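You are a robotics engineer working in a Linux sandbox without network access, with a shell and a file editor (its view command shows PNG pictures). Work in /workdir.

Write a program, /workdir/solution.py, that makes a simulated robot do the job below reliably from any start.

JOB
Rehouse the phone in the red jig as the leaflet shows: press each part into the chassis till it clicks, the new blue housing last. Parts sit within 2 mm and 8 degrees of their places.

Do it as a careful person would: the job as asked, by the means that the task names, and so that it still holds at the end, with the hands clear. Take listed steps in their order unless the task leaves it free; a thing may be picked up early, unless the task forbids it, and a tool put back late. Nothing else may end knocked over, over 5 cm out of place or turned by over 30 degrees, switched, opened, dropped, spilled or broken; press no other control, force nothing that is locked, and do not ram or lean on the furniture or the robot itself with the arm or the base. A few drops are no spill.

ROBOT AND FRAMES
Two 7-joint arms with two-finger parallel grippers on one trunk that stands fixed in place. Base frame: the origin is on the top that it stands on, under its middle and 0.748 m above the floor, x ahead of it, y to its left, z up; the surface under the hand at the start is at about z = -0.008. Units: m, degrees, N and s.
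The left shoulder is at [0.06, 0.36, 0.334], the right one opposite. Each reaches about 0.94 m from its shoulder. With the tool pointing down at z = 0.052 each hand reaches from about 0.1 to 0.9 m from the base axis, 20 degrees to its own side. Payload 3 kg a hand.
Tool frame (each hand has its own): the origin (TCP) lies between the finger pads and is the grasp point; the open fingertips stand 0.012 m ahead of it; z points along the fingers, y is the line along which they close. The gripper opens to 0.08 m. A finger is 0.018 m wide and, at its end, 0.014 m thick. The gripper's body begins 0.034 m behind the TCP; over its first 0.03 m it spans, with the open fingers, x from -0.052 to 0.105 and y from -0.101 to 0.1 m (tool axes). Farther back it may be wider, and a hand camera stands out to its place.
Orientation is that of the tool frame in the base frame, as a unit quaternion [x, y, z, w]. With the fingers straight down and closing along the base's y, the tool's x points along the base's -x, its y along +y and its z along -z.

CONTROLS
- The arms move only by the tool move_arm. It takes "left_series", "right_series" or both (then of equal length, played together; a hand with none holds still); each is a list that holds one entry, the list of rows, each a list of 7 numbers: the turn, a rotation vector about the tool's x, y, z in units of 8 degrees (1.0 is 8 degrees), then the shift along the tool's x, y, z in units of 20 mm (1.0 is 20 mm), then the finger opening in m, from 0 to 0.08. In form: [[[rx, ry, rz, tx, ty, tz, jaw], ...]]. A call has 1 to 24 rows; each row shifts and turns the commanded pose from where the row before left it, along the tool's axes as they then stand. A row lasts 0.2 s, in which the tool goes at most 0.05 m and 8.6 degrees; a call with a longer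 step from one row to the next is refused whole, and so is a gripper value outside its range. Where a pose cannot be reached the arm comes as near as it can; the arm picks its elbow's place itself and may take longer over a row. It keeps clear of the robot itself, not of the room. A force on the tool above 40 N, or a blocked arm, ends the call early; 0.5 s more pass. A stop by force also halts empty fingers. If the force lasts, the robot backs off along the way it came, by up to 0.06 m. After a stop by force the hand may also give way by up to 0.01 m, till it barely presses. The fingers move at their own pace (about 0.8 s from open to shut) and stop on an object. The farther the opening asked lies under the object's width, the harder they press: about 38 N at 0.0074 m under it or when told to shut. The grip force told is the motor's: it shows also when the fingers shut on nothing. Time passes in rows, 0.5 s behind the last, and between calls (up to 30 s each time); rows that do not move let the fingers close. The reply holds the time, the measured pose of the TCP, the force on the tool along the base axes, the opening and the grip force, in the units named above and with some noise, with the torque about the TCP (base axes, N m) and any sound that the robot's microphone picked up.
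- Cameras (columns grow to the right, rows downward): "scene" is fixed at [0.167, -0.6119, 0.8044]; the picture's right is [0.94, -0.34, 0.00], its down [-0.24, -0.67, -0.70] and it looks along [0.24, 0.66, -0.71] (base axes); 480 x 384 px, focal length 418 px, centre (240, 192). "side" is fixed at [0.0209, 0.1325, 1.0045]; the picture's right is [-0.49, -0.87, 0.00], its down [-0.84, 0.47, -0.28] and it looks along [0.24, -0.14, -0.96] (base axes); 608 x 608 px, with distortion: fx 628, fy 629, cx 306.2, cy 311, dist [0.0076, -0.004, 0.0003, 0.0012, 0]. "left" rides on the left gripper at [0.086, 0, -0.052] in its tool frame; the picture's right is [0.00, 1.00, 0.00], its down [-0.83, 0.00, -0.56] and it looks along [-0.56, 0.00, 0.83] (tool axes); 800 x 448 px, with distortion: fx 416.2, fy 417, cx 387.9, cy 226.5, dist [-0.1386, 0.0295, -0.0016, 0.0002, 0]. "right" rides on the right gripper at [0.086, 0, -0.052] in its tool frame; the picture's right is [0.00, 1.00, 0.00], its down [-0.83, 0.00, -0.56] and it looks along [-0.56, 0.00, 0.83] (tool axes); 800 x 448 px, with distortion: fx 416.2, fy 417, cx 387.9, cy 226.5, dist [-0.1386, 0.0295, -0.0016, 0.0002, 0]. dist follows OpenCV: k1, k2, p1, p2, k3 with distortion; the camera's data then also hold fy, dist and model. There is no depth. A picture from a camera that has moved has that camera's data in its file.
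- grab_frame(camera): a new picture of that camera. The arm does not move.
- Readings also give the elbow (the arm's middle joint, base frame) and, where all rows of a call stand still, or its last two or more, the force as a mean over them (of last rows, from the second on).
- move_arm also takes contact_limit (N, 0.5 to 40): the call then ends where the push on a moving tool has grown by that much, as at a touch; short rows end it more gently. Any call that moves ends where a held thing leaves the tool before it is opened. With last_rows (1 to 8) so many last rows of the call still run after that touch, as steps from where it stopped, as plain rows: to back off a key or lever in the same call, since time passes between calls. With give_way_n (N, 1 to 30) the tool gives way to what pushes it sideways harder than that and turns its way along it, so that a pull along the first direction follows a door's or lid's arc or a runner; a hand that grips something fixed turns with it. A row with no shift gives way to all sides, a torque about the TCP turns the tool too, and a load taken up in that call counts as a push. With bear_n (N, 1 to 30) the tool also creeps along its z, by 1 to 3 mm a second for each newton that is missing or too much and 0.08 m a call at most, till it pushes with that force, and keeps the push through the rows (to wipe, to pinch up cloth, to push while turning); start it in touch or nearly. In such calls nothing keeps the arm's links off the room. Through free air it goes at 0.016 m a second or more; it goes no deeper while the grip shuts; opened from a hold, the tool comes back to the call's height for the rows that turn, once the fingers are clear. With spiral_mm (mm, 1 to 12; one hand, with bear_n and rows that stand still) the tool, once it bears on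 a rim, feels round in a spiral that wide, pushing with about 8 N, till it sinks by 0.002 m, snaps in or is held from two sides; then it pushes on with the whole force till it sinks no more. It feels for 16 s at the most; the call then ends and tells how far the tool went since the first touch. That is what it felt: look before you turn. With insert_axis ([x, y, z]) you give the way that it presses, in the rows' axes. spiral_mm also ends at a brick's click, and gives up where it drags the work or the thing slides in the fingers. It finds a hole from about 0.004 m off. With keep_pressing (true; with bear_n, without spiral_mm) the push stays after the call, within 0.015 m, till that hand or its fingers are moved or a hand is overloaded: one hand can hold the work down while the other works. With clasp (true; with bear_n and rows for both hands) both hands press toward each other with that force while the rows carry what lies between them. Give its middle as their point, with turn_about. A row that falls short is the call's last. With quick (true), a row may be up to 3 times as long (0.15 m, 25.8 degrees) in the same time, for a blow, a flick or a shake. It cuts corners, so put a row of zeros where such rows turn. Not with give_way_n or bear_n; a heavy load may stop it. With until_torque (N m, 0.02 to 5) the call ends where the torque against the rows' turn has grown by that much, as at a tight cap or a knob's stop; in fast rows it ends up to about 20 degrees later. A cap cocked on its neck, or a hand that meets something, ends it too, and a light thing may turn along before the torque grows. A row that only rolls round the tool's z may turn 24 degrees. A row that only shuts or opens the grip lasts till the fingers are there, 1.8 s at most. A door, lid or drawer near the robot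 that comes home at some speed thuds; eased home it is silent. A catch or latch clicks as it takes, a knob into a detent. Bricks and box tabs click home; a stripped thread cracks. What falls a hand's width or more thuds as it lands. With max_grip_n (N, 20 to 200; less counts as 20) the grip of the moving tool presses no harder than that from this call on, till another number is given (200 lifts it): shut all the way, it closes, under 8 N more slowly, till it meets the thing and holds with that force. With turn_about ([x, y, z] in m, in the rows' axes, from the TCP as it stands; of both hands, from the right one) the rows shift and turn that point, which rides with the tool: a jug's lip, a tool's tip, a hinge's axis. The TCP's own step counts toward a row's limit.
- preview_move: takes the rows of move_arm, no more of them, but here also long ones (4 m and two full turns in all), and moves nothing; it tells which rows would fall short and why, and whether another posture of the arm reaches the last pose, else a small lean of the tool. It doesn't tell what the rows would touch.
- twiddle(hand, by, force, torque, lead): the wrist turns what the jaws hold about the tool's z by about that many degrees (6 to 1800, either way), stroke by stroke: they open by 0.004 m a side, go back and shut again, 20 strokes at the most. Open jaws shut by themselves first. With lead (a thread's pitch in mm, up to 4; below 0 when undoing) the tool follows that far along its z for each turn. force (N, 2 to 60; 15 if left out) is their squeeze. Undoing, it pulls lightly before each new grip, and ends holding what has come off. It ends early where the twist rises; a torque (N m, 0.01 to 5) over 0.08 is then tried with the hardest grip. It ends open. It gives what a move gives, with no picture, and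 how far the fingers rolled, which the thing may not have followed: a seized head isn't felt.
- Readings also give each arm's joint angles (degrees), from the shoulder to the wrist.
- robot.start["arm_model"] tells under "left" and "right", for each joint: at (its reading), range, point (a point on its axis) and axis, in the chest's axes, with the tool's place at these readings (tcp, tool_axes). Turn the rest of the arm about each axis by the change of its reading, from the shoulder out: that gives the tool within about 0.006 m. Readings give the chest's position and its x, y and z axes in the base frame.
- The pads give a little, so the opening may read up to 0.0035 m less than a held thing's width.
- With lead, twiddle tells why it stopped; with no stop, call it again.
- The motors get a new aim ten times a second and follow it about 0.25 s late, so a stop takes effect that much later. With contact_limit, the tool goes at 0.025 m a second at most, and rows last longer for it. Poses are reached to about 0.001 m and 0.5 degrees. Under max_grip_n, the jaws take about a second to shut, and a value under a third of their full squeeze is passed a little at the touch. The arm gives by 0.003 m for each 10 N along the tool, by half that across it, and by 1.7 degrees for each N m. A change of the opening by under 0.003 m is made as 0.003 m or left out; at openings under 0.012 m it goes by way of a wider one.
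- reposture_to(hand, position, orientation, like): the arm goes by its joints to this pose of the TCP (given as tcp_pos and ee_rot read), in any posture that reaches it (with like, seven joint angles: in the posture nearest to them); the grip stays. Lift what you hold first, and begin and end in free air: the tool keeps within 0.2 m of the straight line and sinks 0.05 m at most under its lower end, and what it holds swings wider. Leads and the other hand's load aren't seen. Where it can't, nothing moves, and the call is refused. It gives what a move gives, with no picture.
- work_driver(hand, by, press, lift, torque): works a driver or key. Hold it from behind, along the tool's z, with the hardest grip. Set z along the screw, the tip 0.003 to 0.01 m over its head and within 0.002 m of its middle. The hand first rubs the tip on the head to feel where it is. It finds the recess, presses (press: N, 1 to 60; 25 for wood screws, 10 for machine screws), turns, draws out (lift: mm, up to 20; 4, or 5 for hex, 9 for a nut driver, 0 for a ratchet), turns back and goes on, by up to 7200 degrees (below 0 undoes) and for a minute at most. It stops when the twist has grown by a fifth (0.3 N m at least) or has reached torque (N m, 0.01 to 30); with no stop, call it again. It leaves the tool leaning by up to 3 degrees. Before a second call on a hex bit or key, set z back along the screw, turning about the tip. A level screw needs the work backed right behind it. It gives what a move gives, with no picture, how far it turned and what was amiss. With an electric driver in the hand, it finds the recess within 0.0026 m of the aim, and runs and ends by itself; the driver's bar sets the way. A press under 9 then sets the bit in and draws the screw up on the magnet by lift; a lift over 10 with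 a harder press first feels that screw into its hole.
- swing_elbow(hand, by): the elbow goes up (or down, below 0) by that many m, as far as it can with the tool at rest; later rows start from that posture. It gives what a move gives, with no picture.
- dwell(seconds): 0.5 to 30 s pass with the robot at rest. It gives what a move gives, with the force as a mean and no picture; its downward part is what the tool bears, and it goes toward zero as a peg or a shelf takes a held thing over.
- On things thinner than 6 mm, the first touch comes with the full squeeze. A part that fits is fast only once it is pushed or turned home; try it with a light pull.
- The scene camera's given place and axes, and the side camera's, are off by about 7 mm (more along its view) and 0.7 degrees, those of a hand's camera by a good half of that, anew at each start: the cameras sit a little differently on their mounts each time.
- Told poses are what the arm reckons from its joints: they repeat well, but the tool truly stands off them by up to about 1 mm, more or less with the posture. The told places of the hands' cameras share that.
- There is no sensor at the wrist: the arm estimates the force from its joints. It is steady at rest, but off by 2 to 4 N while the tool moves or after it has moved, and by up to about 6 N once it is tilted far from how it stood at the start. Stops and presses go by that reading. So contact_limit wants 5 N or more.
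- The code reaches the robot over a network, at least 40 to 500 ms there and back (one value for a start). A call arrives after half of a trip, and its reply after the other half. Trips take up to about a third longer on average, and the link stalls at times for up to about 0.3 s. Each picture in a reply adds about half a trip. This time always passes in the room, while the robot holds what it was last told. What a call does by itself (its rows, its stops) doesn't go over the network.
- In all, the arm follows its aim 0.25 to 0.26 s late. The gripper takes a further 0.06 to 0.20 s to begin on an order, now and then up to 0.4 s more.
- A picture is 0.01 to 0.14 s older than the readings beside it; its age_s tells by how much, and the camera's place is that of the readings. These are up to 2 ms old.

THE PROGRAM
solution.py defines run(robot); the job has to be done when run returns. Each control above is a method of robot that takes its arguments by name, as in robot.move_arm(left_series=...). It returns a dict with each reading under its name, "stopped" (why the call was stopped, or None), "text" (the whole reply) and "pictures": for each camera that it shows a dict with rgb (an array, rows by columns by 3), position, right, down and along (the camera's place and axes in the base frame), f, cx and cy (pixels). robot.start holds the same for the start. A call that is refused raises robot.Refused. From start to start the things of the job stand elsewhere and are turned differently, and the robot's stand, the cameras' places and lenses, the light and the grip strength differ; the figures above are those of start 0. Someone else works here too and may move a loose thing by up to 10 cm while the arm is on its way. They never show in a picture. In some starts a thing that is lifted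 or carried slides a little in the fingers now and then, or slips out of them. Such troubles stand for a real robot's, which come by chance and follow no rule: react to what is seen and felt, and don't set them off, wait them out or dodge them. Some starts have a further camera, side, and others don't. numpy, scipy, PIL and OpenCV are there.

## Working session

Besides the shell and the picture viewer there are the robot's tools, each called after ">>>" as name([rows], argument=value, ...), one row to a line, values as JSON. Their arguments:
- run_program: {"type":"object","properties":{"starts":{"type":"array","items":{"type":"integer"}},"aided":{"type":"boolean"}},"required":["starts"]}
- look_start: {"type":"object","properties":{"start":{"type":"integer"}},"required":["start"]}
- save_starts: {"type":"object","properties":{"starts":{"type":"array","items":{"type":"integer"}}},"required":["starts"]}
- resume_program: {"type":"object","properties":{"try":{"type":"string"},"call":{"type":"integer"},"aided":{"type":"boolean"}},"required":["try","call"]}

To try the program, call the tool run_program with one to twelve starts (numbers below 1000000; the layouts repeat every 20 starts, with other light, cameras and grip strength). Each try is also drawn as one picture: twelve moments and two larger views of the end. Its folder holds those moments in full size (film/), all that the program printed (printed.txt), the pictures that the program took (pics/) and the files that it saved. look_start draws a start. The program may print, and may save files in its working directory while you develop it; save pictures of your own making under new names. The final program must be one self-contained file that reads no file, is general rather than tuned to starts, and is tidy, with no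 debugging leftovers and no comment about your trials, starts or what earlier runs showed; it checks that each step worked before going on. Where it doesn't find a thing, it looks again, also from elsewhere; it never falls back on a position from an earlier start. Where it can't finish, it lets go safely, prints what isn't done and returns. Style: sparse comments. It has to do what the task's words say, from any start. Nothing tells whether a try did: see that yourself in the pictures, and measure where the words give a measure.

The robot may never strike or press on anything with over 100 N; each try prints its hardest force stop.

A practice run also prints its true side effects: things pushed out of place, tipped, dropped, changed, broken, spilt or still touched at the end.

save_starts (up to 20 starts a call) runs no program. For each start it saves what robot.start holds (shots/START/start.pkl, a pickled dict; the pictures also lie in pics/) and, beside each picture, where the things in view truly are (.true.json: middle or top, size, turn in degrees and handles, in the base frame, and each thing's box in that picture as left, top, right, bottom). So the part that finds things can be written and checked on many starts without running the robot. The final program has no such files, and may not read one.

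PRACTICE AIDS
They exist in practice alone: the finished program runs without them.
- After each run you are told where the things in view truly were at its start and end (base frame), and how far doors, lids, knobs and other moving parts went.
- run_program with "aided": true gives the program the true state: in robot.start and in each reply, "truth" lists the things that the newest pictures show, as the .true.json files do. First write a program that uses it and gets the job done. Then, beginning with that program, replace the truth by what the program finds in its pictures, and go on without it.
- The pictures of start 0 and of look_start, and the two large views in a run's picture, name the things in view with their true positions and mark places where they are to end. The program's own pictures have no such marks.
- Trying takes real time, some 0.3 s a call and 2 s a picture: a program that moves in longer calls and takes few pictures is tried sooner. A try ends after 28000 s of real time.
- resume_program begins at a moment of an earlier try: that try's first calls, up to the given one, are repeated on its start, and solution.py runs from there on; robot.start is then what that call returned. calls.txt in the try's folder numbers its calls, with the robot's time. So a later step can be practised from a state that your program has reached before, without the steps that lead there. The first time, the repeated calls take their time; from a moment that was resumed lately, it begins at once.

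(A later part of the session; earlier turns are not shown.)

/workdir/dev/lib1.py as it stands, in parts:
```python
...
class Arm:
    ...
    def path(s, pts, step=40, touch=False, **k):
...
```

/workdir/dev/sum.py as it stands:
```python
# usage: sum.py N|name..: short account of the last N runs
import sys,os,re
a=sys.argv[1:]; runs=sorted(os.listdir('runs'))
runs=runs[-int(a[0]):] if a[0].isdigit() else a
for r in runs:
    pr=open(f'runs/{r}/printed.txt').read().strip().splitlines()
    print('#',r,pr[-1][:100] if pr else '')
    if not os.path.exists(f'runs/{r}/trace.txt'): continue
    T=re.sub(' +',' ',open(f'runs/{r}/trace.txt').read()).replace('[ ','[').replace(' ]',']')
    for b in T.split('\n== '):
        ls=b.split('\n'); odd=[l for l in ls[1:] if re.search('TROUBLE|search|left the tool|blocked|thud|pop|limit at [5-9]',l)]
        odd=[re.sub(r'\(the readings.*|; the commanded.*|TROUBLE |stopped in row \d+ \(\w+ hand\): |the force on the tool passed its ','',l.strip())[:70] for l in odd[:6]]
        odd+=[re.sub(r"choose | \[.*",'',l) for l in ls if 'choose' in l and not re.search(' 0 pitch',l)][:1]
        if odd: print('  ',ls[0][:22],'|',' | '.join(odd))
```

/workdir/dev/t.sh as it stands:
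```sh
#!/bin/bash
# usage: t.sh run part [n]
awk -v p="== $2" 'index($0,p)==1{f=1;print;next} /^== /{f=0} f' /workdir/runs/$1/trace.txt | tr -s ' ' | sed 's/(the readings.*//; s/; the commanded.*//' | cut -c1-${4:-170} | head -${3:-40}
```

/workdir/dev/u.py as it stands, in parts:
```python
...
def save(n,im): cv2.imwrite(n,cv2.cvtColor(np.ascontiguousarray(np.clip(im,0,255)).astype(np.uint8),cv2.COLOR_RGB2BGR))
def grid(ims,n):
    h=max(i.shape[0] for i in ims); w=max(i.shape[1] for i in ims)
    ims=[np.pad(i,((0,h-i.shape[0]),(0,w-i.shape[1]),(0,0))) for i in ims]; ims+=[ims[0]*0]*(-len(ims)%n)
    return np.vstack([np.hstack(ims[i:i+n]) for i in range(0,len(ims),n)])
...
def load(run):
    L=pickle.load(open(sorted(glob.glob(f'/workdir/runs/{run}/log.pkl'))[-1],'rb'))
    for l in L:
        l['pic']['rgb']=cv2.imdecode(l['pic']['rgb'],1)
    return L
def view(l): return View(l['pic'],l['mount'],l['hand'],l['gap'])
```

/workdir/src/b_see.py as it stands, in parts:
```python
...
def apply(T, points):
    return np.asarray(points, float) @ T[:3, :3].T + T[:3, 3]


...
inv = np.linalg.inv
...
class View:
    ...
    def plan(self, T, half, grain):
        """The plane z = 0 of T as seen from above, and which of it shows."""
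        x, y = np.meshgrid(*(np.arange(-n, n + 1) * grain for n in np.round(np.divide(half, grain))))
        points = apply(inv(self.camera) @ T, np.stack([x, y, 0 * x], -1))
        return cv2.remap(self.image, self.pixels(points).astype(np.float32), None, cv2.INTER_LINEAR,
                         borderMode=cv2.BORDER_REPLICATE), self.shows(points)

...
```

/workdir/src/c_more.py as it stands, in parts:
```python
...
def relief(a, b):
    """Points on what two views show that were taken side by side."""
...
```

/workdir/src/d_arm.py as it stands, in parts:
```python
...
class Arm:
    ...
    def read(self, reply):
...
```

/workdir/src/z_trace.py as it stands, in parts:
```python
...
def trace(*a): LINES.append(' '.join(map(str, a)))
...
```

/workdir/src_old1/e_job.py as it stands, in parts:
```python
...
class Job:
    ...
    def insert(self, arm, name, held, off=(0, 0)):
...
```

>>> run_program(starts=[40,41,42,43,45,46,48,49])

```text
start 40: the program ran to its end; ended at 599 s after 420 calls; force stops 4, the hardest at 40 N; side effects: none; picture: runs/032_start40/film.png
truly, at the start (base frame, m): blue logic board middle [0.3, -0.16, 0.014], turned -104.0 degrees; green socket board middle [0.242, 0.191, 0.014], turned -85.0 degrees; square camera middle [0.351, 0.222, 0.016], turned -87.0 degrees; gold earpiece middle [0.353, 0.172, 0.014], turned -89.0 degrees; white headphone jack middle [0.356, 0.122, 0.015], turned -84.0 degrees; round vibration motor middle [0.296, 0.219, 0.014], turned -86.0 degrees; long loudspeaker middle [0.299, 0.169, 0.015], turned -88.0 degrees; orange link strip middle [0.273, 0.113, 0.014], turned -90.0 degrees; black board shield middle [0.241, -0.149, 0.014], turned -99.0 degrees; small phone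 battery middle [0.174, -0.136, 0.015], turned -101.0 degrees; new blue housing middle [0.216, -0.24, 0.016], turned -103.0 degrees; phone leaflet middle [0.529, 0.156, 0.132], turned -80.0 degrees; blue charging board middle [0.339, 0.316, 0.041], turned -84.0 degrees; small parts mat middle [0.299, 0.169, 0.006], turned -87.0 degrees; silver torch lens middle [0.281, 0.312, 0.017], turned -84.0 degrees; white sleeve middle [0.357, 0.455, 0.029], turned -84.0 degrees
truly, at the end (base frame, m): blue logic board middle [0.317, 0.004, 0.014], turned -85.0 degrees; green socket board middle [0.234, -0.004, 0.014], turned -84.0 degrees; square camera middle [0.335, 0.023, 0.015], turned -86.0 degrees; gold earpiece middle [0.337, 0.006, 0.014], turned -84.0 degrees; white headphone jack middle [0.339, -0.011, 0.014], turned -84.0 degrees; round vibration motor middle [0.245, 0.018, 0.014], turned -82.0 degrees; long loudspeaker middle [0.247, -0.003, 0.014], turned -84.0 degrees; orange link strip middle [0.274, -0.021, 0.014], turned -84.0 degrees; black board shield middle [0.317, 0.004, 0.015], turned -84.0 degrees; small phone battery middle [0.277, 0.006, 0.014], turned -84.0 degrees; new blue housing middle [0.286, 0.001, 0.016], turned -84.0 degrees; white sleeve middle [0.357, 0.455, 0.029], turned -84.0 degrees; blue charging board middle [0.339, 0.316, 0.041], turned -84.0 degrees; power bank leaflet middle [0.508, 0.641, 0.132], turned -84.0 degrees; black top panel middle [0.267, 0.446, 0.004], turned -84.0 degrees; silver torch lens middle [0.281, 0.312, 0.017], turned -84.0 degrees
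The phone is rehoused.

start 41: the program ran to its end; ended at 495 s after 424 calls; force stops 3, the hardest at 40 N; side effects: none; picture: runs/032_start41/film.png
truly, at the start (base frame, m): blue logic board middle [0.287, -0.114, 0.005], turned -66.0 degrees; green socket board middle [0.304, 0.208, 0.006], turned -99.0 degrees; square camera middle [0.417, 0.211, 0.007], turned -101.0 degrees; gold earpiece middle [0.407, 0.162, 0.006], turned -103.0 degrees; white headphone jack middle [0.397, 0.113, 0.006], turned -98.0 degrees; round vibration motor middle [0.363, 0.222, 0.005], turned -100.0 degrees; long loudspeaker middle [0.353, 0.173, 0.006], turned -102.0 degrees; orange link strip middle [0.315, 0.125, 0.005], turned -104.0 degrees; black board shield middle [0.233, -0.14, 0.006], turned -61.0 degrees; small phone battery middle [0.172, -0.171, 0.006], turned -63.0 degrees; new blue housing middle [0.268, -0.228, 0.008], turned -65.0 degrees; blue charging board middle [0.349, 0.328, 0.033], turned -85.0 degrees; phone leaflet middle [0.592, 0.02, 0.123], turned -86.0 degrees; small parts mat middle [0.353, 0.173, -0.003], turned -101.0 degrees; silver torch lens middle [0.291, 0.324, 0.008], turned -85.0 degrees; white sleeve middle [0.369, 0.466, 0.02], turned -85.0 degrees
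truly, at the end (base frame, m): blue logic board middle [0.325, 0.016, 0.005], turned -85.0 degrees; green socket board middle [0.243, 0.008, 0.005], turned -84.0 degrees; square camera middle [0.344, 0.034, 0.007], turned -85.0 degrees; gold earpiece middle [0.346, 0.017, 0.005], turned -84.0 degrees; white headphone jack middle [0.347, 0.0, 0.006], turned -85.0 degrees; round vibration motor middle [0.253, 0.03, 0.005], turned -84.0 degrees; long loudspeaker middle [0.255, 0.009, 0.005], turned -85.0 degrees; orange link strip middle [0.282, -0.009, 0.005], turned -85.0 degrees; black board shield middle [0.325, 0.016, 0.006], turned -85.0 degrees; small phone battery middle [0.286, 0.018, 0.006], turned -85.0 degrees; new blue housing middle [0.295, 0.013, 0.007], turned -85.0 degrees; white sleeve middle [0.369, 0.466, 0.02], turned -85.0 degrees; blue charging board middle [0.349, 0.328, 0.033], turned -85.0 degrees; power bank leaflet middle [0.521, 0.651, 0.123], turned -85.0 degrees; black top panel middle [0.279, 0.458, -0.005], turned -85.0 degrees; silver torch lens middle [0.291, 0.324, 0.008], turned -85.0 degrees
The phone is rehoused.

start 42: the program ran to its end; ended at 470 s after 414 calls; force stops 3, the hardest at 40 N; side effects: none; picture: runs/032_start42/film.png
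truly, at the start (base frame, m): blue logic board middle [0.306, -0.059, 0.008], turned -80.0 degrees; green socket board middle [0.167, 0.231, 0.008], turned -90.0 degrees; square camera middle [0.277, 0.252, 0.01], turned -92.0 degrees; gold earpiece middle [0.276, 0.202, 0.008], turned -94.0 degrees; white headphone jack middle [0.274, 0.152, 0.009], turned -89.0 degrees; round vibration motor middle [0.222, 0.254, 0.008], turned -91.0 degrees; long loudspeaker middle [0.221, 0.204, 0.009], turned -93.0 degrees; orange link strip middle [0.191, 0.151, 0.008], turned -95.0 degrees; black board shield middle [0.248, -0.073, 0.009], turned -75.0 degrees; small phone battery middle [0.18, -0.089, 0.009], turned -77.0 degrees; new blue housing middle [0.262, -0.166, 0.01], turned -79.0 degrees; phone leaflet middle [0.537, 0.08, 0.126], turned -71.0 degrees; blue charging board middle [0.352, 0.367, 0.035], turned -88.0 degrees; white sleeve middle [0.379, 0.504, 0.023], turned -88.0 degrees; silver torch lens middle [0.294, 0.367, 0.011], turned -88.0 degrees; peg holder middle [0.284, 0.367, 0.001], turned -88.0 degrees
truly, at the end (base frame, m): blue logic board middle [0.31, 0.057, 0.008], turned -88.0 degrees; green socket board middle [0.227, 0.055, 0.008], turned -88.0 degrees; square camera middle [0.33, 0.075, 0.009], turned -88.0 degrees; gold earpiece middle [0.33, 0.058, 0.008], turned -88.0 degrees; white headphone jack middle [0.331, 0.041, 0.008], turned -89.0 degrees; round vibration motor middle [0.239, 0.076, 0.008], turned -82.0 degrees; long loudspeaker middle [0.239, 0.055, 0.008], turned -88.0 degrees; orange link strip middle [0.265, 0.035, 0.008], turned -88.0 degrees; black board shield middle [0.31, 0.057, 0.009], turned -88.0 degrees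; small phone battery middle [0.27, 0.062, 0.008], turned -88.0 degrees; new blue housing middle [0.279, 0.056, 0.01], turned -88.0 degrees; white sleeve middle [0.379, 0.504, 0.023], turned -88.0 degrees; blue charging board middle [0.352, 0.367, 0.035], turned -88.0 degrees; silver torch lens middle [0.294, 0.367, 0.011], turned -88.0 degrees; blue port bung middle [0.253, 0.389, 0.011], turned -88.0 degrees; power bank leaflet middle [0.542, 0.681, 0.126], turned -88.0 degrees
The phone is rehoused.

start 43: the program ran to its end; ended at 543 s after 475 calls; force stops 5, the hardest at 44 N; side effects: none; picture: runs/032_start43/film.png
truly, at the start (base frame, m): blue logic board middle [0.311, -0.123, 0.01], turned -63.0 degrees; green socket board middle [0.18, 0.178, 0.01], turned -96.0 degrees; square camera middle [0.292, 0.187, 0.011], turned -98.0 degrees; gold earpiece middle [0.285, 0.138, 0.01], turned -100.0 degrees; white headphone jack middle [0.278, 0.088, 0.01], turned -95.0 degrees; round vibration motor middle [0.238, 0.195, 0.01], turned -97.0 degrees; long loudspeaker middle [0.231, 0.146, 0.01], turned -99.0 degrees; orange link strip middle [0.195, 0.096, 0.01], turned -101.0 degrees; black board shield middle [0.259, -0.152, 0.01], turned -58.0 degrees; small phone battery middle [0.199, -0.186, 0.011], turned -60.0 degrees; new blue housing middle [0.299, -0.238, 0.012], turned -62.0 degrees; phone leaflet middle [0.561, -0.005, 0.127], turned -81.0 degrees; blue charging board middle [0.356, 0.302, 0.037], turned -89.0 degrees; white sleeve middle [0.386, 0.438, 0.025], turned -89.0 degrees; silver torch lens middle [0.298, 0.302, 0.013], turned -89.0 degrees; peg holder middle [0.288, 0.302, 0.003], turned -89.0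 degrees
truly, at the end (base frame, m): blue logic board middle [0.31, -0.008, 0.009], turned -89.0 degrees; green socket board middle [0.227, -0.009, 0.009], turned -89.0 degrees; square camera middle [0.33, 0.01, 0.011], turned -85.0 degrees; gold earpiece middle [0.33, -0.007, 0.01], turned -89.0 degrees; white headphone jack middle [0.331, -0.024, 0.01], turned -89.0 degrees; round vibration motor middle [0.239, 0.012, 0.009], turned -88.0 degrees; long loudspeaker middle [0.239, -0.009, 0.01], turned -88.0 degrees; orange link strip middle [0.265, -0.03, 0.009], turned -89.0 degrees; black board shield middle [0.31, -0.008, 0.011], turned -89.0 degrees; small phone battery middle [0.27, -0.003, 0.01], turned -89.0 degrees; new blue housing middle [0.279, -0.008, 0.012], turned -89.0 degrees; white sleeve middle [0.386, 0.438, 0.025], turned -89.0 degrees; blue charging board middle [0.356, 0.302, 0.037], turned -89.0 degrees; power bank leaflet middle [0.551, 0.612, 0.127], turned -89.0 degrees; black top panel middle [0.296, 0.436, -0.001], turned -89.0 degrees; silver torch lens middle [0.298, 0.302, 0.013], turned -89.0 degrees
The phone is rehoused.

start 45: the program ran to its end; ended at 539 s after 430 calls; force stops 3, the hardest at 58 N; side effects: none; picture: runs/032_start45/film.png
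truly, at the start (base frame, m): blue logic board middle [0.357, -0.108, 0.01], turned -97.0 degrees; green socket board middle [0.188, 0.199, 0.01], turned -96.0 degrees; square camera middle [0.3, 0.208, 0.011], turned -98.0 degrees; gold earpiece middle [0.293, 0.158, 0.01], turned -100.0 degrees; white headphone jack middle [0.286, 0.109, 0.01], turned -95.0 degrees; round vibration motor middle [0.246, 0.216, 0.01], turned -97.0 degrees; long loudspeaker middle [0.239, 0.166, 0.01], turned -99.0 degrees; orange link strip middle [0.203, 0.117, 0.01], turned -101.0 degrees; black board shield middle [0.297, -0.103, 0.01], turned -92.0 degrees; small phone battery middle [0.228, -0.099, 0.01], turned -94.0 degrees; new blue housing middle [0.282, -0.197, 0.012], turned -96.0 degrees; phone leaflet middle [0.529, -0.004, 0.127], turned -93.0 degrees; blue charging board middle [0.378, 0.32, 0.037], turned -94.0 degrees; large parts mat middle [0.285, -0.151, 0.005], turned -94.0 degrees; stripped phone chassis middle [0.271, 0.019, 0.007], turned -94.0 degrees; white sleeve middle [0.421, 0.452, 0.025], turned -94.0 degrees
truly, at the end (base frame, m): blue logic board middle [0.302, 0.016, 0.009], turned -94.0 degrees; green socket board middle [0.219, 0.022, 0.009], turned -94.0 degrees; square camera middle [0.324, 0.031, 0.011], turned -95.0 degrees; gold earpiece middle [0.322, 0.014, 0.009], turned -94.0 degrees; white headphone jack middle [0.321, -0.003, 0.01], turned -94.0 degrees; round vibration motor middle [0.233, 0.042, 0.009], turned -91.0 degrees; long loudspeaker middle [0.232, 0.021, 0.01], turned -94.0 degrees; orange link strip middle [0.255, -0.002, 0.009], turned -94.0 degrees; black board shield middle [0.302, 0.016, 0.011], turned -94.0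 degrees; small phone battery middle [0.263, 0.025, 0.01], turned -94.0 degrees; new blue housing middle [0.272, 0.018, 0.011], turned -95.0 degrees; white sleeve middle [0.421, 0.452, 0.025], turned -94.0 degrees; blue charging board middle [0.378, 0.32, 0.037], turned -94.0 degrees; black top panel middle [0.331, 0.459, -0.001], turned -94.0 degrees; silver torch lens middle [0.32, 0.326, 0.012], turned -94.0 degrees; blue port bung middle [0.282, 0.352, 0.012], turned -94.0 degrees
The phone is rehoused.

start 46: the program ran to its end; ended at 613 s after 518 calls; force stops 6, the hardest at 43 N; side effects: none; picture: runs/032_start46/film.png
truly, at the start (base frame, m): blue logic board middle [0.294, -0.215, 0.011], turned -96.0 degrees; green socket board middle [0.234, 0.116, 0.011], turned -89.0 degrees; square camera middle [0.344, 0.139, 0.013], turned -91.0 degrees; gold earpiece middle [0.343, 0.089, 0.011], turned -93.0 degrees; white headphone jack middle [0.342, 0.039, 0.012], turned -88.0 degrees; round vibration motor middle [0.289, 0.14, 0.011], turned -90.0 degrees; long loudspeaker middle [0.288, 0.09, 0.012], turned -92.0 degrees; orange link strip middle [0.259, 0.036, 0.011], turned -94.0 degrees; black board shield middle [0.234, -0.212, 0.011], turned -91.0 degrees; small phone battery middle [0.165, -0.207, 0.012], turned -93.0 degrees; new blue housing middle [0.221, -0.305, 0.013], turned -95.0 degrees; phone leaflet middle [0.503, -0.169, 0.129], turned -88.0 degrees; blue charging board middle [0.34, 0.231, 0.038], turned -96.0 degrees; small parts mat middle [0.288, 0.09, 0.003], turned -91.0 degrees; large parts mat middle [0.223, -0.259, 0.006], turned -93.0 degrees
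truly, at the end (base frame, m): blue logic board middle [0.257, -0.071, 0.011], turned -96.0 degrees; green socket board middle [0.175, -0.063, 0.011], turned -96.0 degrees; square camera middle [0.279, -0.056, 0.012], turned -96.0 degrees; gold earpiece middle [0.278, -0.073, 0.011], turned -96.0 degrees; white headphone jack middle [0.276, -0.09, 0.011], turned -96.0 degrees; round vibration motor middle [0.189, -0.043, 0.011], turned -95.0 degrees; long loudspeaker middle [0.187, -0.064, 0.011], turned -95.0 degrees; orange link strip middle [0.21, -0.087, 0.011], turned -96.0 degrees; black board shield middle [0.257, -0.071, 0.012], turned -95.0 degrees; small phone battery middle [0.219, -0.061, 0.011], turned -96.0 degrees; new blue housing middle [0.227, -0.068, 0.013], turned -96.0 degrees; white sleeve middle [0.385, 0.363, 0.026], turned -96.0 degrees; power bank leaflet middle [0.569, 0.517, 0.129], turned -96.0 degrees; blue charging board middle [0.34, 0.231, 0.038], turned -96.0 degrees; black top panel middle [0.295, 0.372, 0.001], turned -96.0 degrees; silver torch lens middle [0.282, 0.238, 0.014], turned -96.0 degrees
The phone is rehoused.

start 48: the program ran to its end; ended at 534 s after 453 calls; force stops 4, the hardest at 50 N; side effects: none; picture: runs/032_start48/film.png
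truly, at the start (base frame, m): blue logic board middle [0.307, -0.077, 0.008], turned -100.0 degrees; green socket board middle [0.252, 0.233, 0.008], turned -99.0 degrees; square camera middle [0.365, 0.237, 0.009], turned -101.0 degrees; gold earpiece middle [0.355, 0.187, 0.008], turned -103.0 degrees; white headphone jack middle [0.345, 0.138, 0.008], turned -98.0 degrees; round vibration motor middle [0.311, 0.247, 0.008], turned -100.0 degrees; long loudspeaker middle [0.301, 0.198, 0.008], turned -102.0 degrees; orange link strip middle [0.263, 0.15, 0.008], turned -104.0 degrees; black board shield middle [0.247, -0.069, 0.008], turned -95.0 degrees; small phone battery middle [0.179, -0.061, 0.009], turned -97.0 degrees; new blue housing middle [0.227, -0.162, 0.01], turned -99.0 degrees; phone leaflet middle [0.519, -0.059, 0.125], turned -89.0 degrees; blue charging board middle [0.398, 0.349, 0.035], turned -91.0 degrees; stripped phone chassis middle [0.312, 0.042, 0.005], turned -91.0 degrees; large parts mat middle [0.233, -0.116, 0.003], turned -97.0 degrees; silver torch lens middle [0.34, 0.352, 0.01], turned -91.0 degrees
truly, at the end (base frame, m): blue logic board middle [0.342, 0.042, 0.007], turned -91.0 degrees; green socket board middle [0.259, 0.043, 0.007], turned -90.0 degrees; square camera middle [0.363, 0.058, 0.009], turned -90.0 degrees; gold earpiece middle [0.362, 0.041, 0.008], turned -91.0 degrees; white headphone jack middle [0.362, 0.024, 0.008], turned -91.0 degrees; round vibration motor middle [0.272, 0.063, 0.007], turned -89.0 degrees; long loudspeaker middle [0.271, 0.042, 0.008], turned -91.0 degrees; orange link strip middle [0.296, 0.021, 0.007], turned -91.0 degrees; black board shield middle [0.342, 0.042, 0.009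], turned -91.0 degrees; small phone battery middle [0.303, 0.048, 0.008], turned -91.0 degrees; new blue housing middle [0.311, 0.042, 0.01], turned -91.0 degrees; white sleeve middle [0.432, 0.484, 0.023], turned -91.0 degrees; blue charging board middle [0.398, 0.349, 0.035], turned -91.0 degrees; black top panel middle [0.342, 0.485, -0.003], turned -91.0 degrees; blue port bung middle [0.301, 0.375, 0.01], turned -91.0 degrees; orange cell spacer middle [0.256, 0.486, -0.001], turned -91.0 degrees
The phone is rehoused.

start 49: the program ran to its end; ended at 547 s after 406 calls; force stops 4, the hardest at 40 N; side effects: none; picture: runs/032_start49/film.png
truly, at the start (base frame, m): blue logic board middle [0.312, -0.115, 0.008], turned -114.0 degrees; green socket board middle [0.235, 0.222, 0.008], turned -74.0 degrees; square camera middle [0.335, 0.274, 0.009], turned -76.0 degrees; gold earpiece middle [0.348, 0.225, 0.008], turned -78.0 degrees; white headphone jack middle [0.36, 0.177, 0.008], turned -73.0 degrees; round vibration motor middle [0.282, 0.26, 0.008], turned -75.0 degrees; long loudspeaker middle [0.294, 0.212, 0.008], turned -77.0 degrees; orange link strip middle [0.281, 0.152, 0.008], turned -79.0 degrees; black board shield middle [0.256, -0.094, 0.008], turned -109.0 degrees; small phone battery middle [0.191, -0.07, 0.008], turned -111.0 degrees; new blue housing middle [0.215, -0.179, 0.01], turned -113.0 degrees; phone leaflet middle [0.557, -0.022, 0.125], turned -79.0 degrees; blue charging board middle [0.341, 0.361, 0.035], turned -87.0 degrees; small parts mat middle [0.294, 0.212, -0.001], turned -76.0 degrees; silver torch lens middle [0.283, 0.359, 0.01], turned -87.0 degrees; white sleeve middle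 [0.365, 0.498, 0.023], turned -87.0 degrees
truly, at the end (base frame, m): blue logic board middle [0.307, 0.05, 0.007], turned -87.0 degrees; green socket board middle [0.224, 0.045, 0.007], turned -87.0 degrees; square camera middle [0.326, 0.068, 0.009], turned -84.0 degrees; gold earpiece middle [0.327, 0.051, 0.007], turned -87.0 degrees; white headphone jack middle [0.328, 0.034, 0.008], turned -86.0 degrees; round vibration motor middle [0.235, 0.066, 0.007], turned -86.0 degrees; long loudspeaker middle [0.236, 0.045, 0.008], turned -87.0 degrees; orange link strip middle [0.263, 0.026, 0.007], turned -87.0 degrees; black board shield middle [0.307, 0.05, 0.009], turned -87.0 degrees; small phone battery middle [0.267, 0.053, 0.008], turned -87.0 degrees; new blue housing middle [0.276, 0.048, 0.009], turned -87.0 degrees; white sleeve middle [0.365, 0.498, 0.023], turned -87.0 degrees; blue charging board middle [0.341, 0.361, 0.035], turned -87.0 degrees; black top panel middle [0.275, 0.493, -0.003], turned -87.0 degrees; power bank leaflet middle [0.524, 0.679, 0.125], turned -87.0 degrees; silver torch lens middle [0.283, 0.359, 0.01], turned -87.0 degrees
The phone is rehoused.
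```

```bash
cd /workdir; python3 dev/sum.py 8
```

```text
# 032_start40 The phone is rehoused.
   camera 241.5 |  left -30 pitch 0 y 0 1.4 crowd 0.0 0.0 after 0
   motor 284.9 |  right 15 pitch 0 y 0 0.9 crowd 0.0 0.0 after 0
# 032_start41 The phone is rehoused.
   motor 238.8 |  right -15 pitch 0 y 0 0.6 crowd 0.0 0.0 after 0
# 032_start42 The phone is rehoused.
   socket board 28.8 |  right 90 pitch 0 y -2 3.1 crowd 0.0 0.0 after 4
   motor 222.2 |  right 15 pitch 0 y 0 0.4 crowd 0.0 0.0 after 1
# 032_start43 The phone is rehoused.
   camera 191.8 | the right arm was stopped 207.7 | it does not lie in its pocket 235.0 |  right -75 pitch 0 y 0 2.9 crowd 0.0 0.0 after 0
# 032_start45 The phone is rehoused.
   link strip 353.2 | >> 389.2 ['heard: snap', 'limit at 58 N 
# 032_start46 The phone is rehoused.
   logic board 69.4 | >> 104.5 ['the held thing left the tool | the left arm was stopped 104.5 | the fingers missed it 118.3 |  left -90 pitch 0 y 0 2.5 crowd 0.0 0.0 after 0
   earpiece 159.6 | it is not where it was 185.3 | search (-213, 41, 120) 0.68 [342.67 88.61 9.42 -95.36] |  right 90 pitch 0 y 0 2.9 crowd 0.0 0.0 after 0
   camera 265.5 |  right -30 pitch 0 y 0 0.8 crowd 0.0 0.0 after 0
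   motor 307.9 | it is not where it was 313.4 | search (-167, 99, 120) 0.86 [288.78 139.19 9.46 -91.27]
   battery 442.0 |  left -90 pitch 0 y 0 2.6 crowd 0.0 0.0 after 3
   shield 488.8 | >> 507.9 ['the held thing left the tool | the left arm was stopped 507.9
   housing 545.1 | >> 562.1 ['the held thing left the tool | the left arm was stopped 562.1
# 032_start48 The phone is rehoused.
   camera 200.5 | >> 241.4 ['heard: snap', 'limit at 50 N  |  right 30 pitch 0 y 0 0.7 crowd 0.0 0.0 after 0
   battery 344.1 | >> 377.3 ['heard: pop'] [0. -0.4 0.]
   shield 390.8 |  right 90 pitch 36 y 0 7.3 crowd 0.2 0.0 after 0
   housing 438.7 | it does not lie in its pocket 482.2
# 032_start49 The phone is rehoused.
   camera 223.0 |  right 15 pitch 0 y 0 0.6 crowd 0.0 0.0 after 0
```

```bash
cd /workdir && dev/t.sh 032_start43 camera 30 130; grep spot runs/032_start4[36]/trace.txt | cut -d: -f2 | tr -s ' ' | grep 'camera\|motor\|earp\|logic'; dev/t.sh 032_start46 earpiece 9 130; dev/t.sh 032_start46 motor 7 130; dev/t.sh 032_start48 battery 30 130 | tail -9;  dev/t.sh 032_start48 housing 12 130
```

```text
== camera 191.8
 choose right 0 pitch 0 y 0 0.2 crowd 0.0 0.2 after 0 []
 view 0.82 [ 0.28 -0.33 -0. -9.98] [0.98]
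 sight [291.95 187.53 8.11 -98.08] 0.9311506157829648 z over jig 3.68
 settle 1 [-0.32 0.42 -0.12 0.05 -0.1 -0.24]
 grip gap 9.2 [ 0.3 -0.6 0.9] [ 0.3 -0.37 0.21]
 >> 206.3 ['stopped in row 2 (right hand): the force on the tool passed its limit at 40 N 
TROUBLE the right arm was stopped 207.7
 choose right 0 pitch 0 y 0 2.3 crowd 0.0 0.2 after 0 []
 view 0.86 [ 0.25 0.25 -0. 0.93] [0.99]
 sight [292.74 187.31 7.98 -97.42] 0.9513895148322695 z over jig 3.55
 settle 0 [ 0.42 0. 0.12 0.2 -0.24 0.21]
 grip gap 9.2 [-1.6 1. 1. ] [-0.46 0.05 -0.22]
 held [ 0.12 -0.95 -1.15 -0.49] 0.61
 settle 2 [-0.35 -0.09 0.55 0.31 -0.33 -0.21]
 down [-0.25 0.03 1.56 0.31 -0.21 -0.33] [-1.5 1.5 1.4]
 chassis [-0.09 -0.63 0.01 0.03] [0.94]
 inspect [ -0.35 0.5 0. -17.78] [0.86]
TROUBLE it does not lie in its pocket 235.0
 choose right -75 pitch 0 y 0 2.9 crowd 0.0 0.0 after 0 []
 view 0.85 [ 0.71 -0.45 0. -16.7 ] [0.95]
 sight [ 329.1 10.74 9.83 -106.33] 0.7684011958894276 z over jig 5.38
 settle 0 [-0.37 -0.2 0.17 0.2 0. 0. ]
 grip gap 7.3 [-0.8 0.9 0.8] [ 0.37 0.2 -0.27]
 held [-0.13 -0.08 -0.18 0.65] 0.51
 settle 0 [-0.26 -0.3 0.25 0.02 0.16 -0.02]
 down [-0.73 -0.27 2.25 0.02 -0.16 0.02] [-0.8 -1.3 1.8]
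 chassis [ 0.19 0.04 -0.03 -0.07] [0.91]
 inspect [-0.13 0. -0. 3.68] [0.85]
 >> 276.6 ['heard: snap'] [-2.1 -1.9 21.5]
 spot logic board 0.82 [ 310.83 -122.35 7.89 -65.26]
 spot earpiece 0.8 [285.14 138.35 7.89 -98.13]
 spot camera 0.84 [292.35 187.84 7.89 -88.13]
 spot motor 0.89 [238.23 195.6 7.89 -98.13]
 spot logic board 0.79 [ 293.1 -215.59 9.41 -100.04]
 spot earpiece 0.57 [ 288.19 139.41 9.41 -111.27]
 spot camera 0.8 [343.28 137.89 9.41 -91.27]
 spot motor 0.46 [342.55 88.21 9.41 -91.27]
== earpiece 159.6
 late (array([0.23, 0.11, 0.11]), array([-0.8, 0.4, 1.5])) [ 0.4 1.1 -0.7]
 RESYNC (array([0.23, 0.11, 0.11]), array([-1. , 0.1, 1.5])) [ 0.2 1.2 -1. ]
 choose right 90 pitch 0 y 0 2.9 crowd 0.0 0.0 after 0 []
 late (array([ 0.09, -0.02, 0.01]), array([-0.56, -1.36, 1.68])) [ 0.9 -2.7 1.4]
 RESYNC (array([ 0.09, -0.02, 0.17]), array([-0.56, -1.36, 1.68])) [ 0.9 -2.7 1.5]
 view 0.43 [ 1.15 0.68 -0. -13.9 ] [0.29]
 sight [ 289.01 139.96 6.1 -123.69] 0.27506543908800396 z over jig 0.38
TROUBLE it is not where it was 185.3
== motor 307.9
 choose right 0 pitch 0 y 0 0.1 crowd 0.0 0.0 after 0 []
 view 0.32 [-1.41 -9.62 -0. 0. ] [0.2]
TROUBLE it is not where it was 313.4
 search (-167, 99, 120) 0.86 [288.78 139.19 9.46 -91.27]
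 choose right 0 pitch 0 y 0 0.1 crowd 0.0 0.0 after 0 []
 view 0.85 [-0.4 -0.22 -0. 0. ] [1.]
 chassis [ 0.03 -0.08 -0. 0.04] [0.8]
 inspect [0.26 0.08 0. 0.14] [0.9]
 >> 375.1 ['heard: snap'] [-2.1 -3.1 14.3]
 press 1.0/5.5 0.5/7.5 0.3/14.3 0.3/19.1 1
 >> 377.3 ['heard: pop'] [ 0. -0.4 0. ]
 chassis [ 0.4 0.06 -0.02 0.02] [0.81]
 inspect [-0.1 0.37 0. -0.16] [0.89]
 >> 386.1 ['heard: snap'] [-2.6 -2.6 7.8]
 press 1.0/5.7 -0.0/7.8 -0.1/11.3 -0.1/16.7 1
== housing 438.7
 late (array([-0.11, 0.23, 0.34]), array([ 1.8, -0.6, 1.3])) [-1.9 1. -0.6]
 RESYNC (array([-0.11, 0.23, 0.34]), array([ 1.7, -0.4, 1.3])) [-1.9 1. -0.6]
 choose left 0 pitch 12 y 41 3.9 crowd 0.7 0.0 after 0 []
 late (array([-0.23, 0.34, -0.08]), array([ 0.2, -0.4, 1.6])) [0.8 0.7 0.6]
 late (array([-0.23, 0.23, -0.2 ]), array([1.7, 0.1, 1.2])) [0.2 0.8 1.2]
 RESYNC (array([-0.23, 0.23, -0.2 ]), array([1.7, 0.2, 1.1])) [0.1 0.7 1.2]
 view 0.28 [ 0.88 -0.82 -0. 0.77] [0.79]
 sight [ 227.34 -161.75 5.99 -98.61] 0.694300518134715 z over jig 3.88
 settle 0 [ 0.48 -0.21 0.01 -0.03 0.14 0.03]
 grip gap 57.3 [1.5 0.8 1.6] [-0.45 0.2 -0.01]
 held [-0.03 0.16 0.06 0.19] 0.95
```

```bash
cd /workdir/dev && cat > obs.py <<'E'
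from u import *
ims=[]
for r in sys.argv[1:]:
    L=[l for l in load(r) if l['tag']=='survey']; V=[view(l) for l in L]; C=L[0]['chassis']
    P=np.vstack([relief(*V[:2]),relief(*V[2:4])]); P=apply(inv(C),P); P=P[(P[:,2]>35)&(P[:,2]<180)]
    a,m=V[1].plan(C,(450,270),1.25); b,n=V[3].plan(C,(450,270),1.25); im=np.hstack([(a*m[...,None])[:,:360],(b*n[...,None])[:,360:]]).astype(np.uint8)//2
    for x,y,z in P[np.argsort(-P[:,2])]:
        cv2.circle(im,(int(x/1.25+360),int(y/1.25+216)),1,(255,int((z-35)/145*255),0),-1)
    ims.append(im[::-1]); print(r,len(P))
save('../v/a.png',grid(ims,2))
E
python3 obs.py 032_start43 032_start46 032_start48 032_start40
```

```text
032_start43 1299
032_start46 1722
032_start48 4910
032_start40 1624
```

View /workdir/v/a.png

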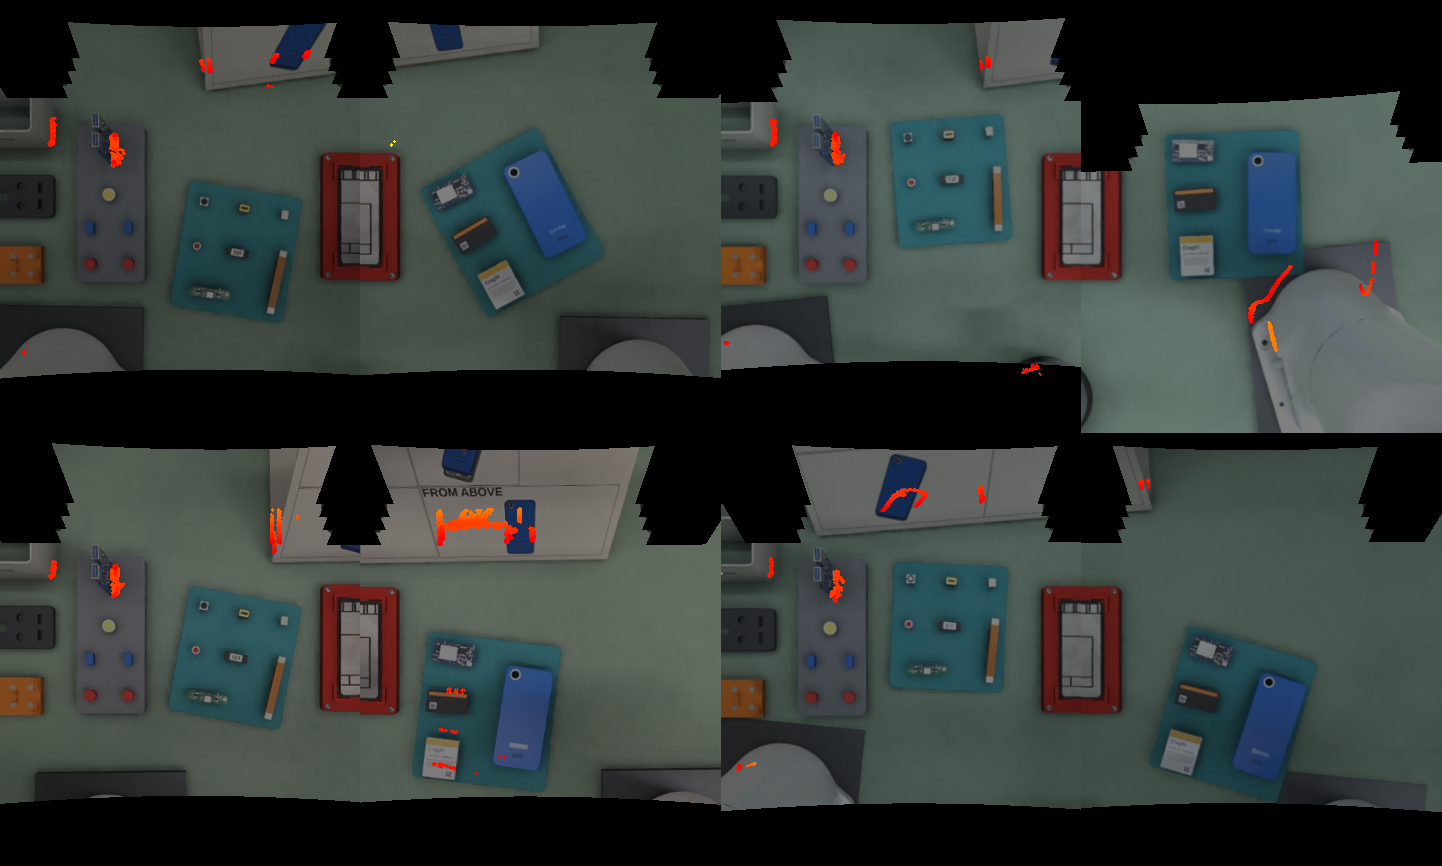

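```bash
cd /workdir && cat > dev/stat.py <<'E'
import sys,glob,re,collections,numpy as np
np.set_printoptions(precision=2,suppress=True,linewidth=200)
D=collections.defaultdict(lambda:collections.defaultdict(list))
for f in sorted(sum([glob.glob(f'/workdir/runs/{a}*/trace.txt') for a in sys.argv[1:]],[])):
    for b in open(f).read().split('\n== ')[1:]:
        ls=b.split('\n'); n=re.sub(r' [\d.]+$','',ls[0])
        for l in ls[1:]:
            w=l.split()
            if w and w[0] in('view','sight','grip','held','down','inspect','chassis','press'): D[n][w[0]].append([float(x) for x in re.findall(r'-?\d+\.?\d*',l)])
if __name__=='__main__':
  for n,d in D.items():
    A={k:np.array(v) for k,v in d.items() if k!='press'}; r=lambda a:'%.2f..%.2f'%(a.min(),a.max())
    print(n[:7],'score',A['view'][:,0].min(),'share',A['view'][:,5].min(),round(A['sight'][:,4].min(),2),'gap',r(A['grip'][:,0]),'held',abs(A['held'][:,:4]).max(0),A['held'][:,4].min(),'insp',abs(A['inspect'][:,[0,1,3]]).max(0),A['inspect'][:,4].min(),'F',max(p[-2] for p in d['press']))
E
python3 dev/stat.py 032; python3 -c "
import sys; sys.argv=['','02[379]','032']; sys.path.insert(0,'dev')
exec(open('dev/stat.py').read().split('if __name__')[0])
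print([(g[0],g[3],g[6]) for g in D['camera']['grip']]); print([g[3] for g in D['camera']['inspect']])"; dev/t.sh 032_start48 housing 22 130 | tail -9; dev/t.sh 032_start46 logic 18 130 | grep -v 'late\|RESYNC\|elbow\|approached'
```

```text
socket  score 0.56 share 0.81 0.63 gap 7.00..8.10 held [0.57 0.43 0.63 1.  ] 0.49 insp [0.47 0.35 0.48] 0.64 F 20.1
logic b score 0.7 share 0.5 0.57 gap 13.70..20.20 held [0.35 0.31 0.41 1.7 ] 0.61 insp [0.3  0.27 0.43] 0.94 F 23.2
earpiec score 0.43 share 0.29 0.28 gap 13.00..13.20 held [0.62 0.39 0.52 0.53] 0.9 insp [0.23 0.42 0.51] 0.64 F 25.1
jack score 0.91 share 0.96 0.72 gap 6.80..7.00 held [0.88 0.38 0.51 0.77] 0.95 insp [0.37 0.34 1.9 ] 0.85 F 28.9
camera score 0.81 share 0.94 0.77 gap 7.00..9.20 held [0.6  0.95 1.15 0.84] 0.44 insp [ 0.38  0.5  17.78] 0.85 F 33.9
motor score 0.32 share 0.2 0.88 gap 8.00..8.60 held [0.68 0.37 0.48 0.  ] 0.43 insp [0.22 0.44 0.  ] 0.96 F 19.9
loudspe score 0.72 share 0.94 0.94 gap 26.90..27.20 held [0.37 0.1  0.14 0.32] 0.99 insp [0.32 0.13 0.88] 0.9 F 19.7
link st score 0.83 share 0.71 0.67 gap 7.90..8.40 held [0.8  0.34 0.45 0.52] 0.89 insp [0.3  0.34 0.5 ] 0.86 F 21.4
battery score 0.89 share 0.99 0.97 gap 39.00..47.00 held [0.47 0.23 0.36 0.31] 0.91 insp [0.34 0.37 0.39] 0.89 F 26.8
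shield score 0.6 share 0.89 0.73 gap 26.30..50.90 held [0.44 0.78 0.65 1.12] 0.75 insp [0.32 0.42 0.96] 0.87 F 24.9
housing score 0.28 share 0.63 0.38 gap 57.20..57.60 held [0.64 1.07 1.35 0.24] 0.47 insp [0.74 1.7  0.41] 0.62 F 27.3
[(7.2, 5.0, -0.85), (7.2, 1.0, -0.42), (9.0, 0.4, 0.13), (9.2, 2.1, 0.36), (7.0, 3.1, -0.74), (7.2, 6.4, -0.03), (7.0, 3.3, -0.54), (9.0, 2.6, 0.09), (9.2, 0.9, 0.21), (9.2, 1.0, -0.22), (7.3, 0.8, -0.27), (9.1, 0.1, -0.23), (7.2, 3.2, -0.26), (7.3, 5.7, -0.25), (7.4, 2.6, -0.43)]
[1.37, -2.93, 0.52, 3.16, 1.09, -2.32, -0.9, 0.63, -0.16, -17.78, 3.68, -0.33, 0.17, 1.32, 3.62]
 down [-0.45 0.67 1.98 -0.07 0.28 0.15] [-0.1 -0.1 1.8]
 chassis [ 1.31 0.58 0.01 -0.12] [0.09]
 inspect [-0.74 1.7 -0. 0.27] [0.8]
TROUBLE it does not lie in its pocket 482.2
 choose left 0 pitch 0 y 0 1.7 crowd 0.0 0.0 after 0 []
 view 0.59 [-1.09 2.08 0.01 -0.05] [0.76]
 sight [312.85 42.83 6.77 -90.08] 0.9916666666666667 z over jig 4.66
 late (array([ 0.23, -0.11, 0.15]), array([-1.5, 0.7, 0.7])) [-0.6 -0.3 1.3]
 RESYNC (array([ 0.23, -0.11, 0.15]), array([-1.5, 0.7, 0.6])) [-0.5 -0.1 1.2]
== logic board 69.4
 choose left 0 pitch 0 y 0 0.6 crowd 0.0 0.0 after 0 []
calib [-0.94 1.35 -2.65 0.06 0.03 -0.21] [227.17 -68.21 5.23 -95.34] [0.98 1. 0.99 0.48 0.48 0.99]
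 view 0.79 [-0.11 0.63 -0. 3.57] [0.96]
 sight [ 293.97 -215.43 8.98 -96.51] 0.9605946554456439 z over jig 3.75
 settle 3 [-0.04 0.29 0.42 0.21 -0.13 0.22]
 grip gap 19.9 [ 0.4 -0.1 3.5] [ 0.17 0.15 -0.52]
 >> 104.5 ['stopped in row 5 (left hand): the held thing left the tool
TROUBLE the left arm was stopped 104.5
 choose left 0 pitch 0 y 0 2.0 crowd 0.0 0.0 after 0 []
 view 0.7 [28.94 6.17 -0. 4.77] [0.5]
 sight [ 280.9 -159.64 -1.46 -88.75] 0.5686818331023251 z over jig -6.69
 settle 0 [ 0.19 0.45 2.66 0.24 -0.12 -0.34]
 grip gap 13.7 [ 0.4 -0.2 6.2] [ 0.11 -1.85 -2.56]
TROUBLE the fingers missed it 118.3
 choose left -90 pitch 0 y 0 2.5 crowd 0.0 0.0 after 0 []
 view 0.77 [-3.14 -1. 0. -7.69] [0.71]
 sight [ 279.9 -156.76 -2.44 -97. ] 0.5805552627373269 z over jig -7.66
```

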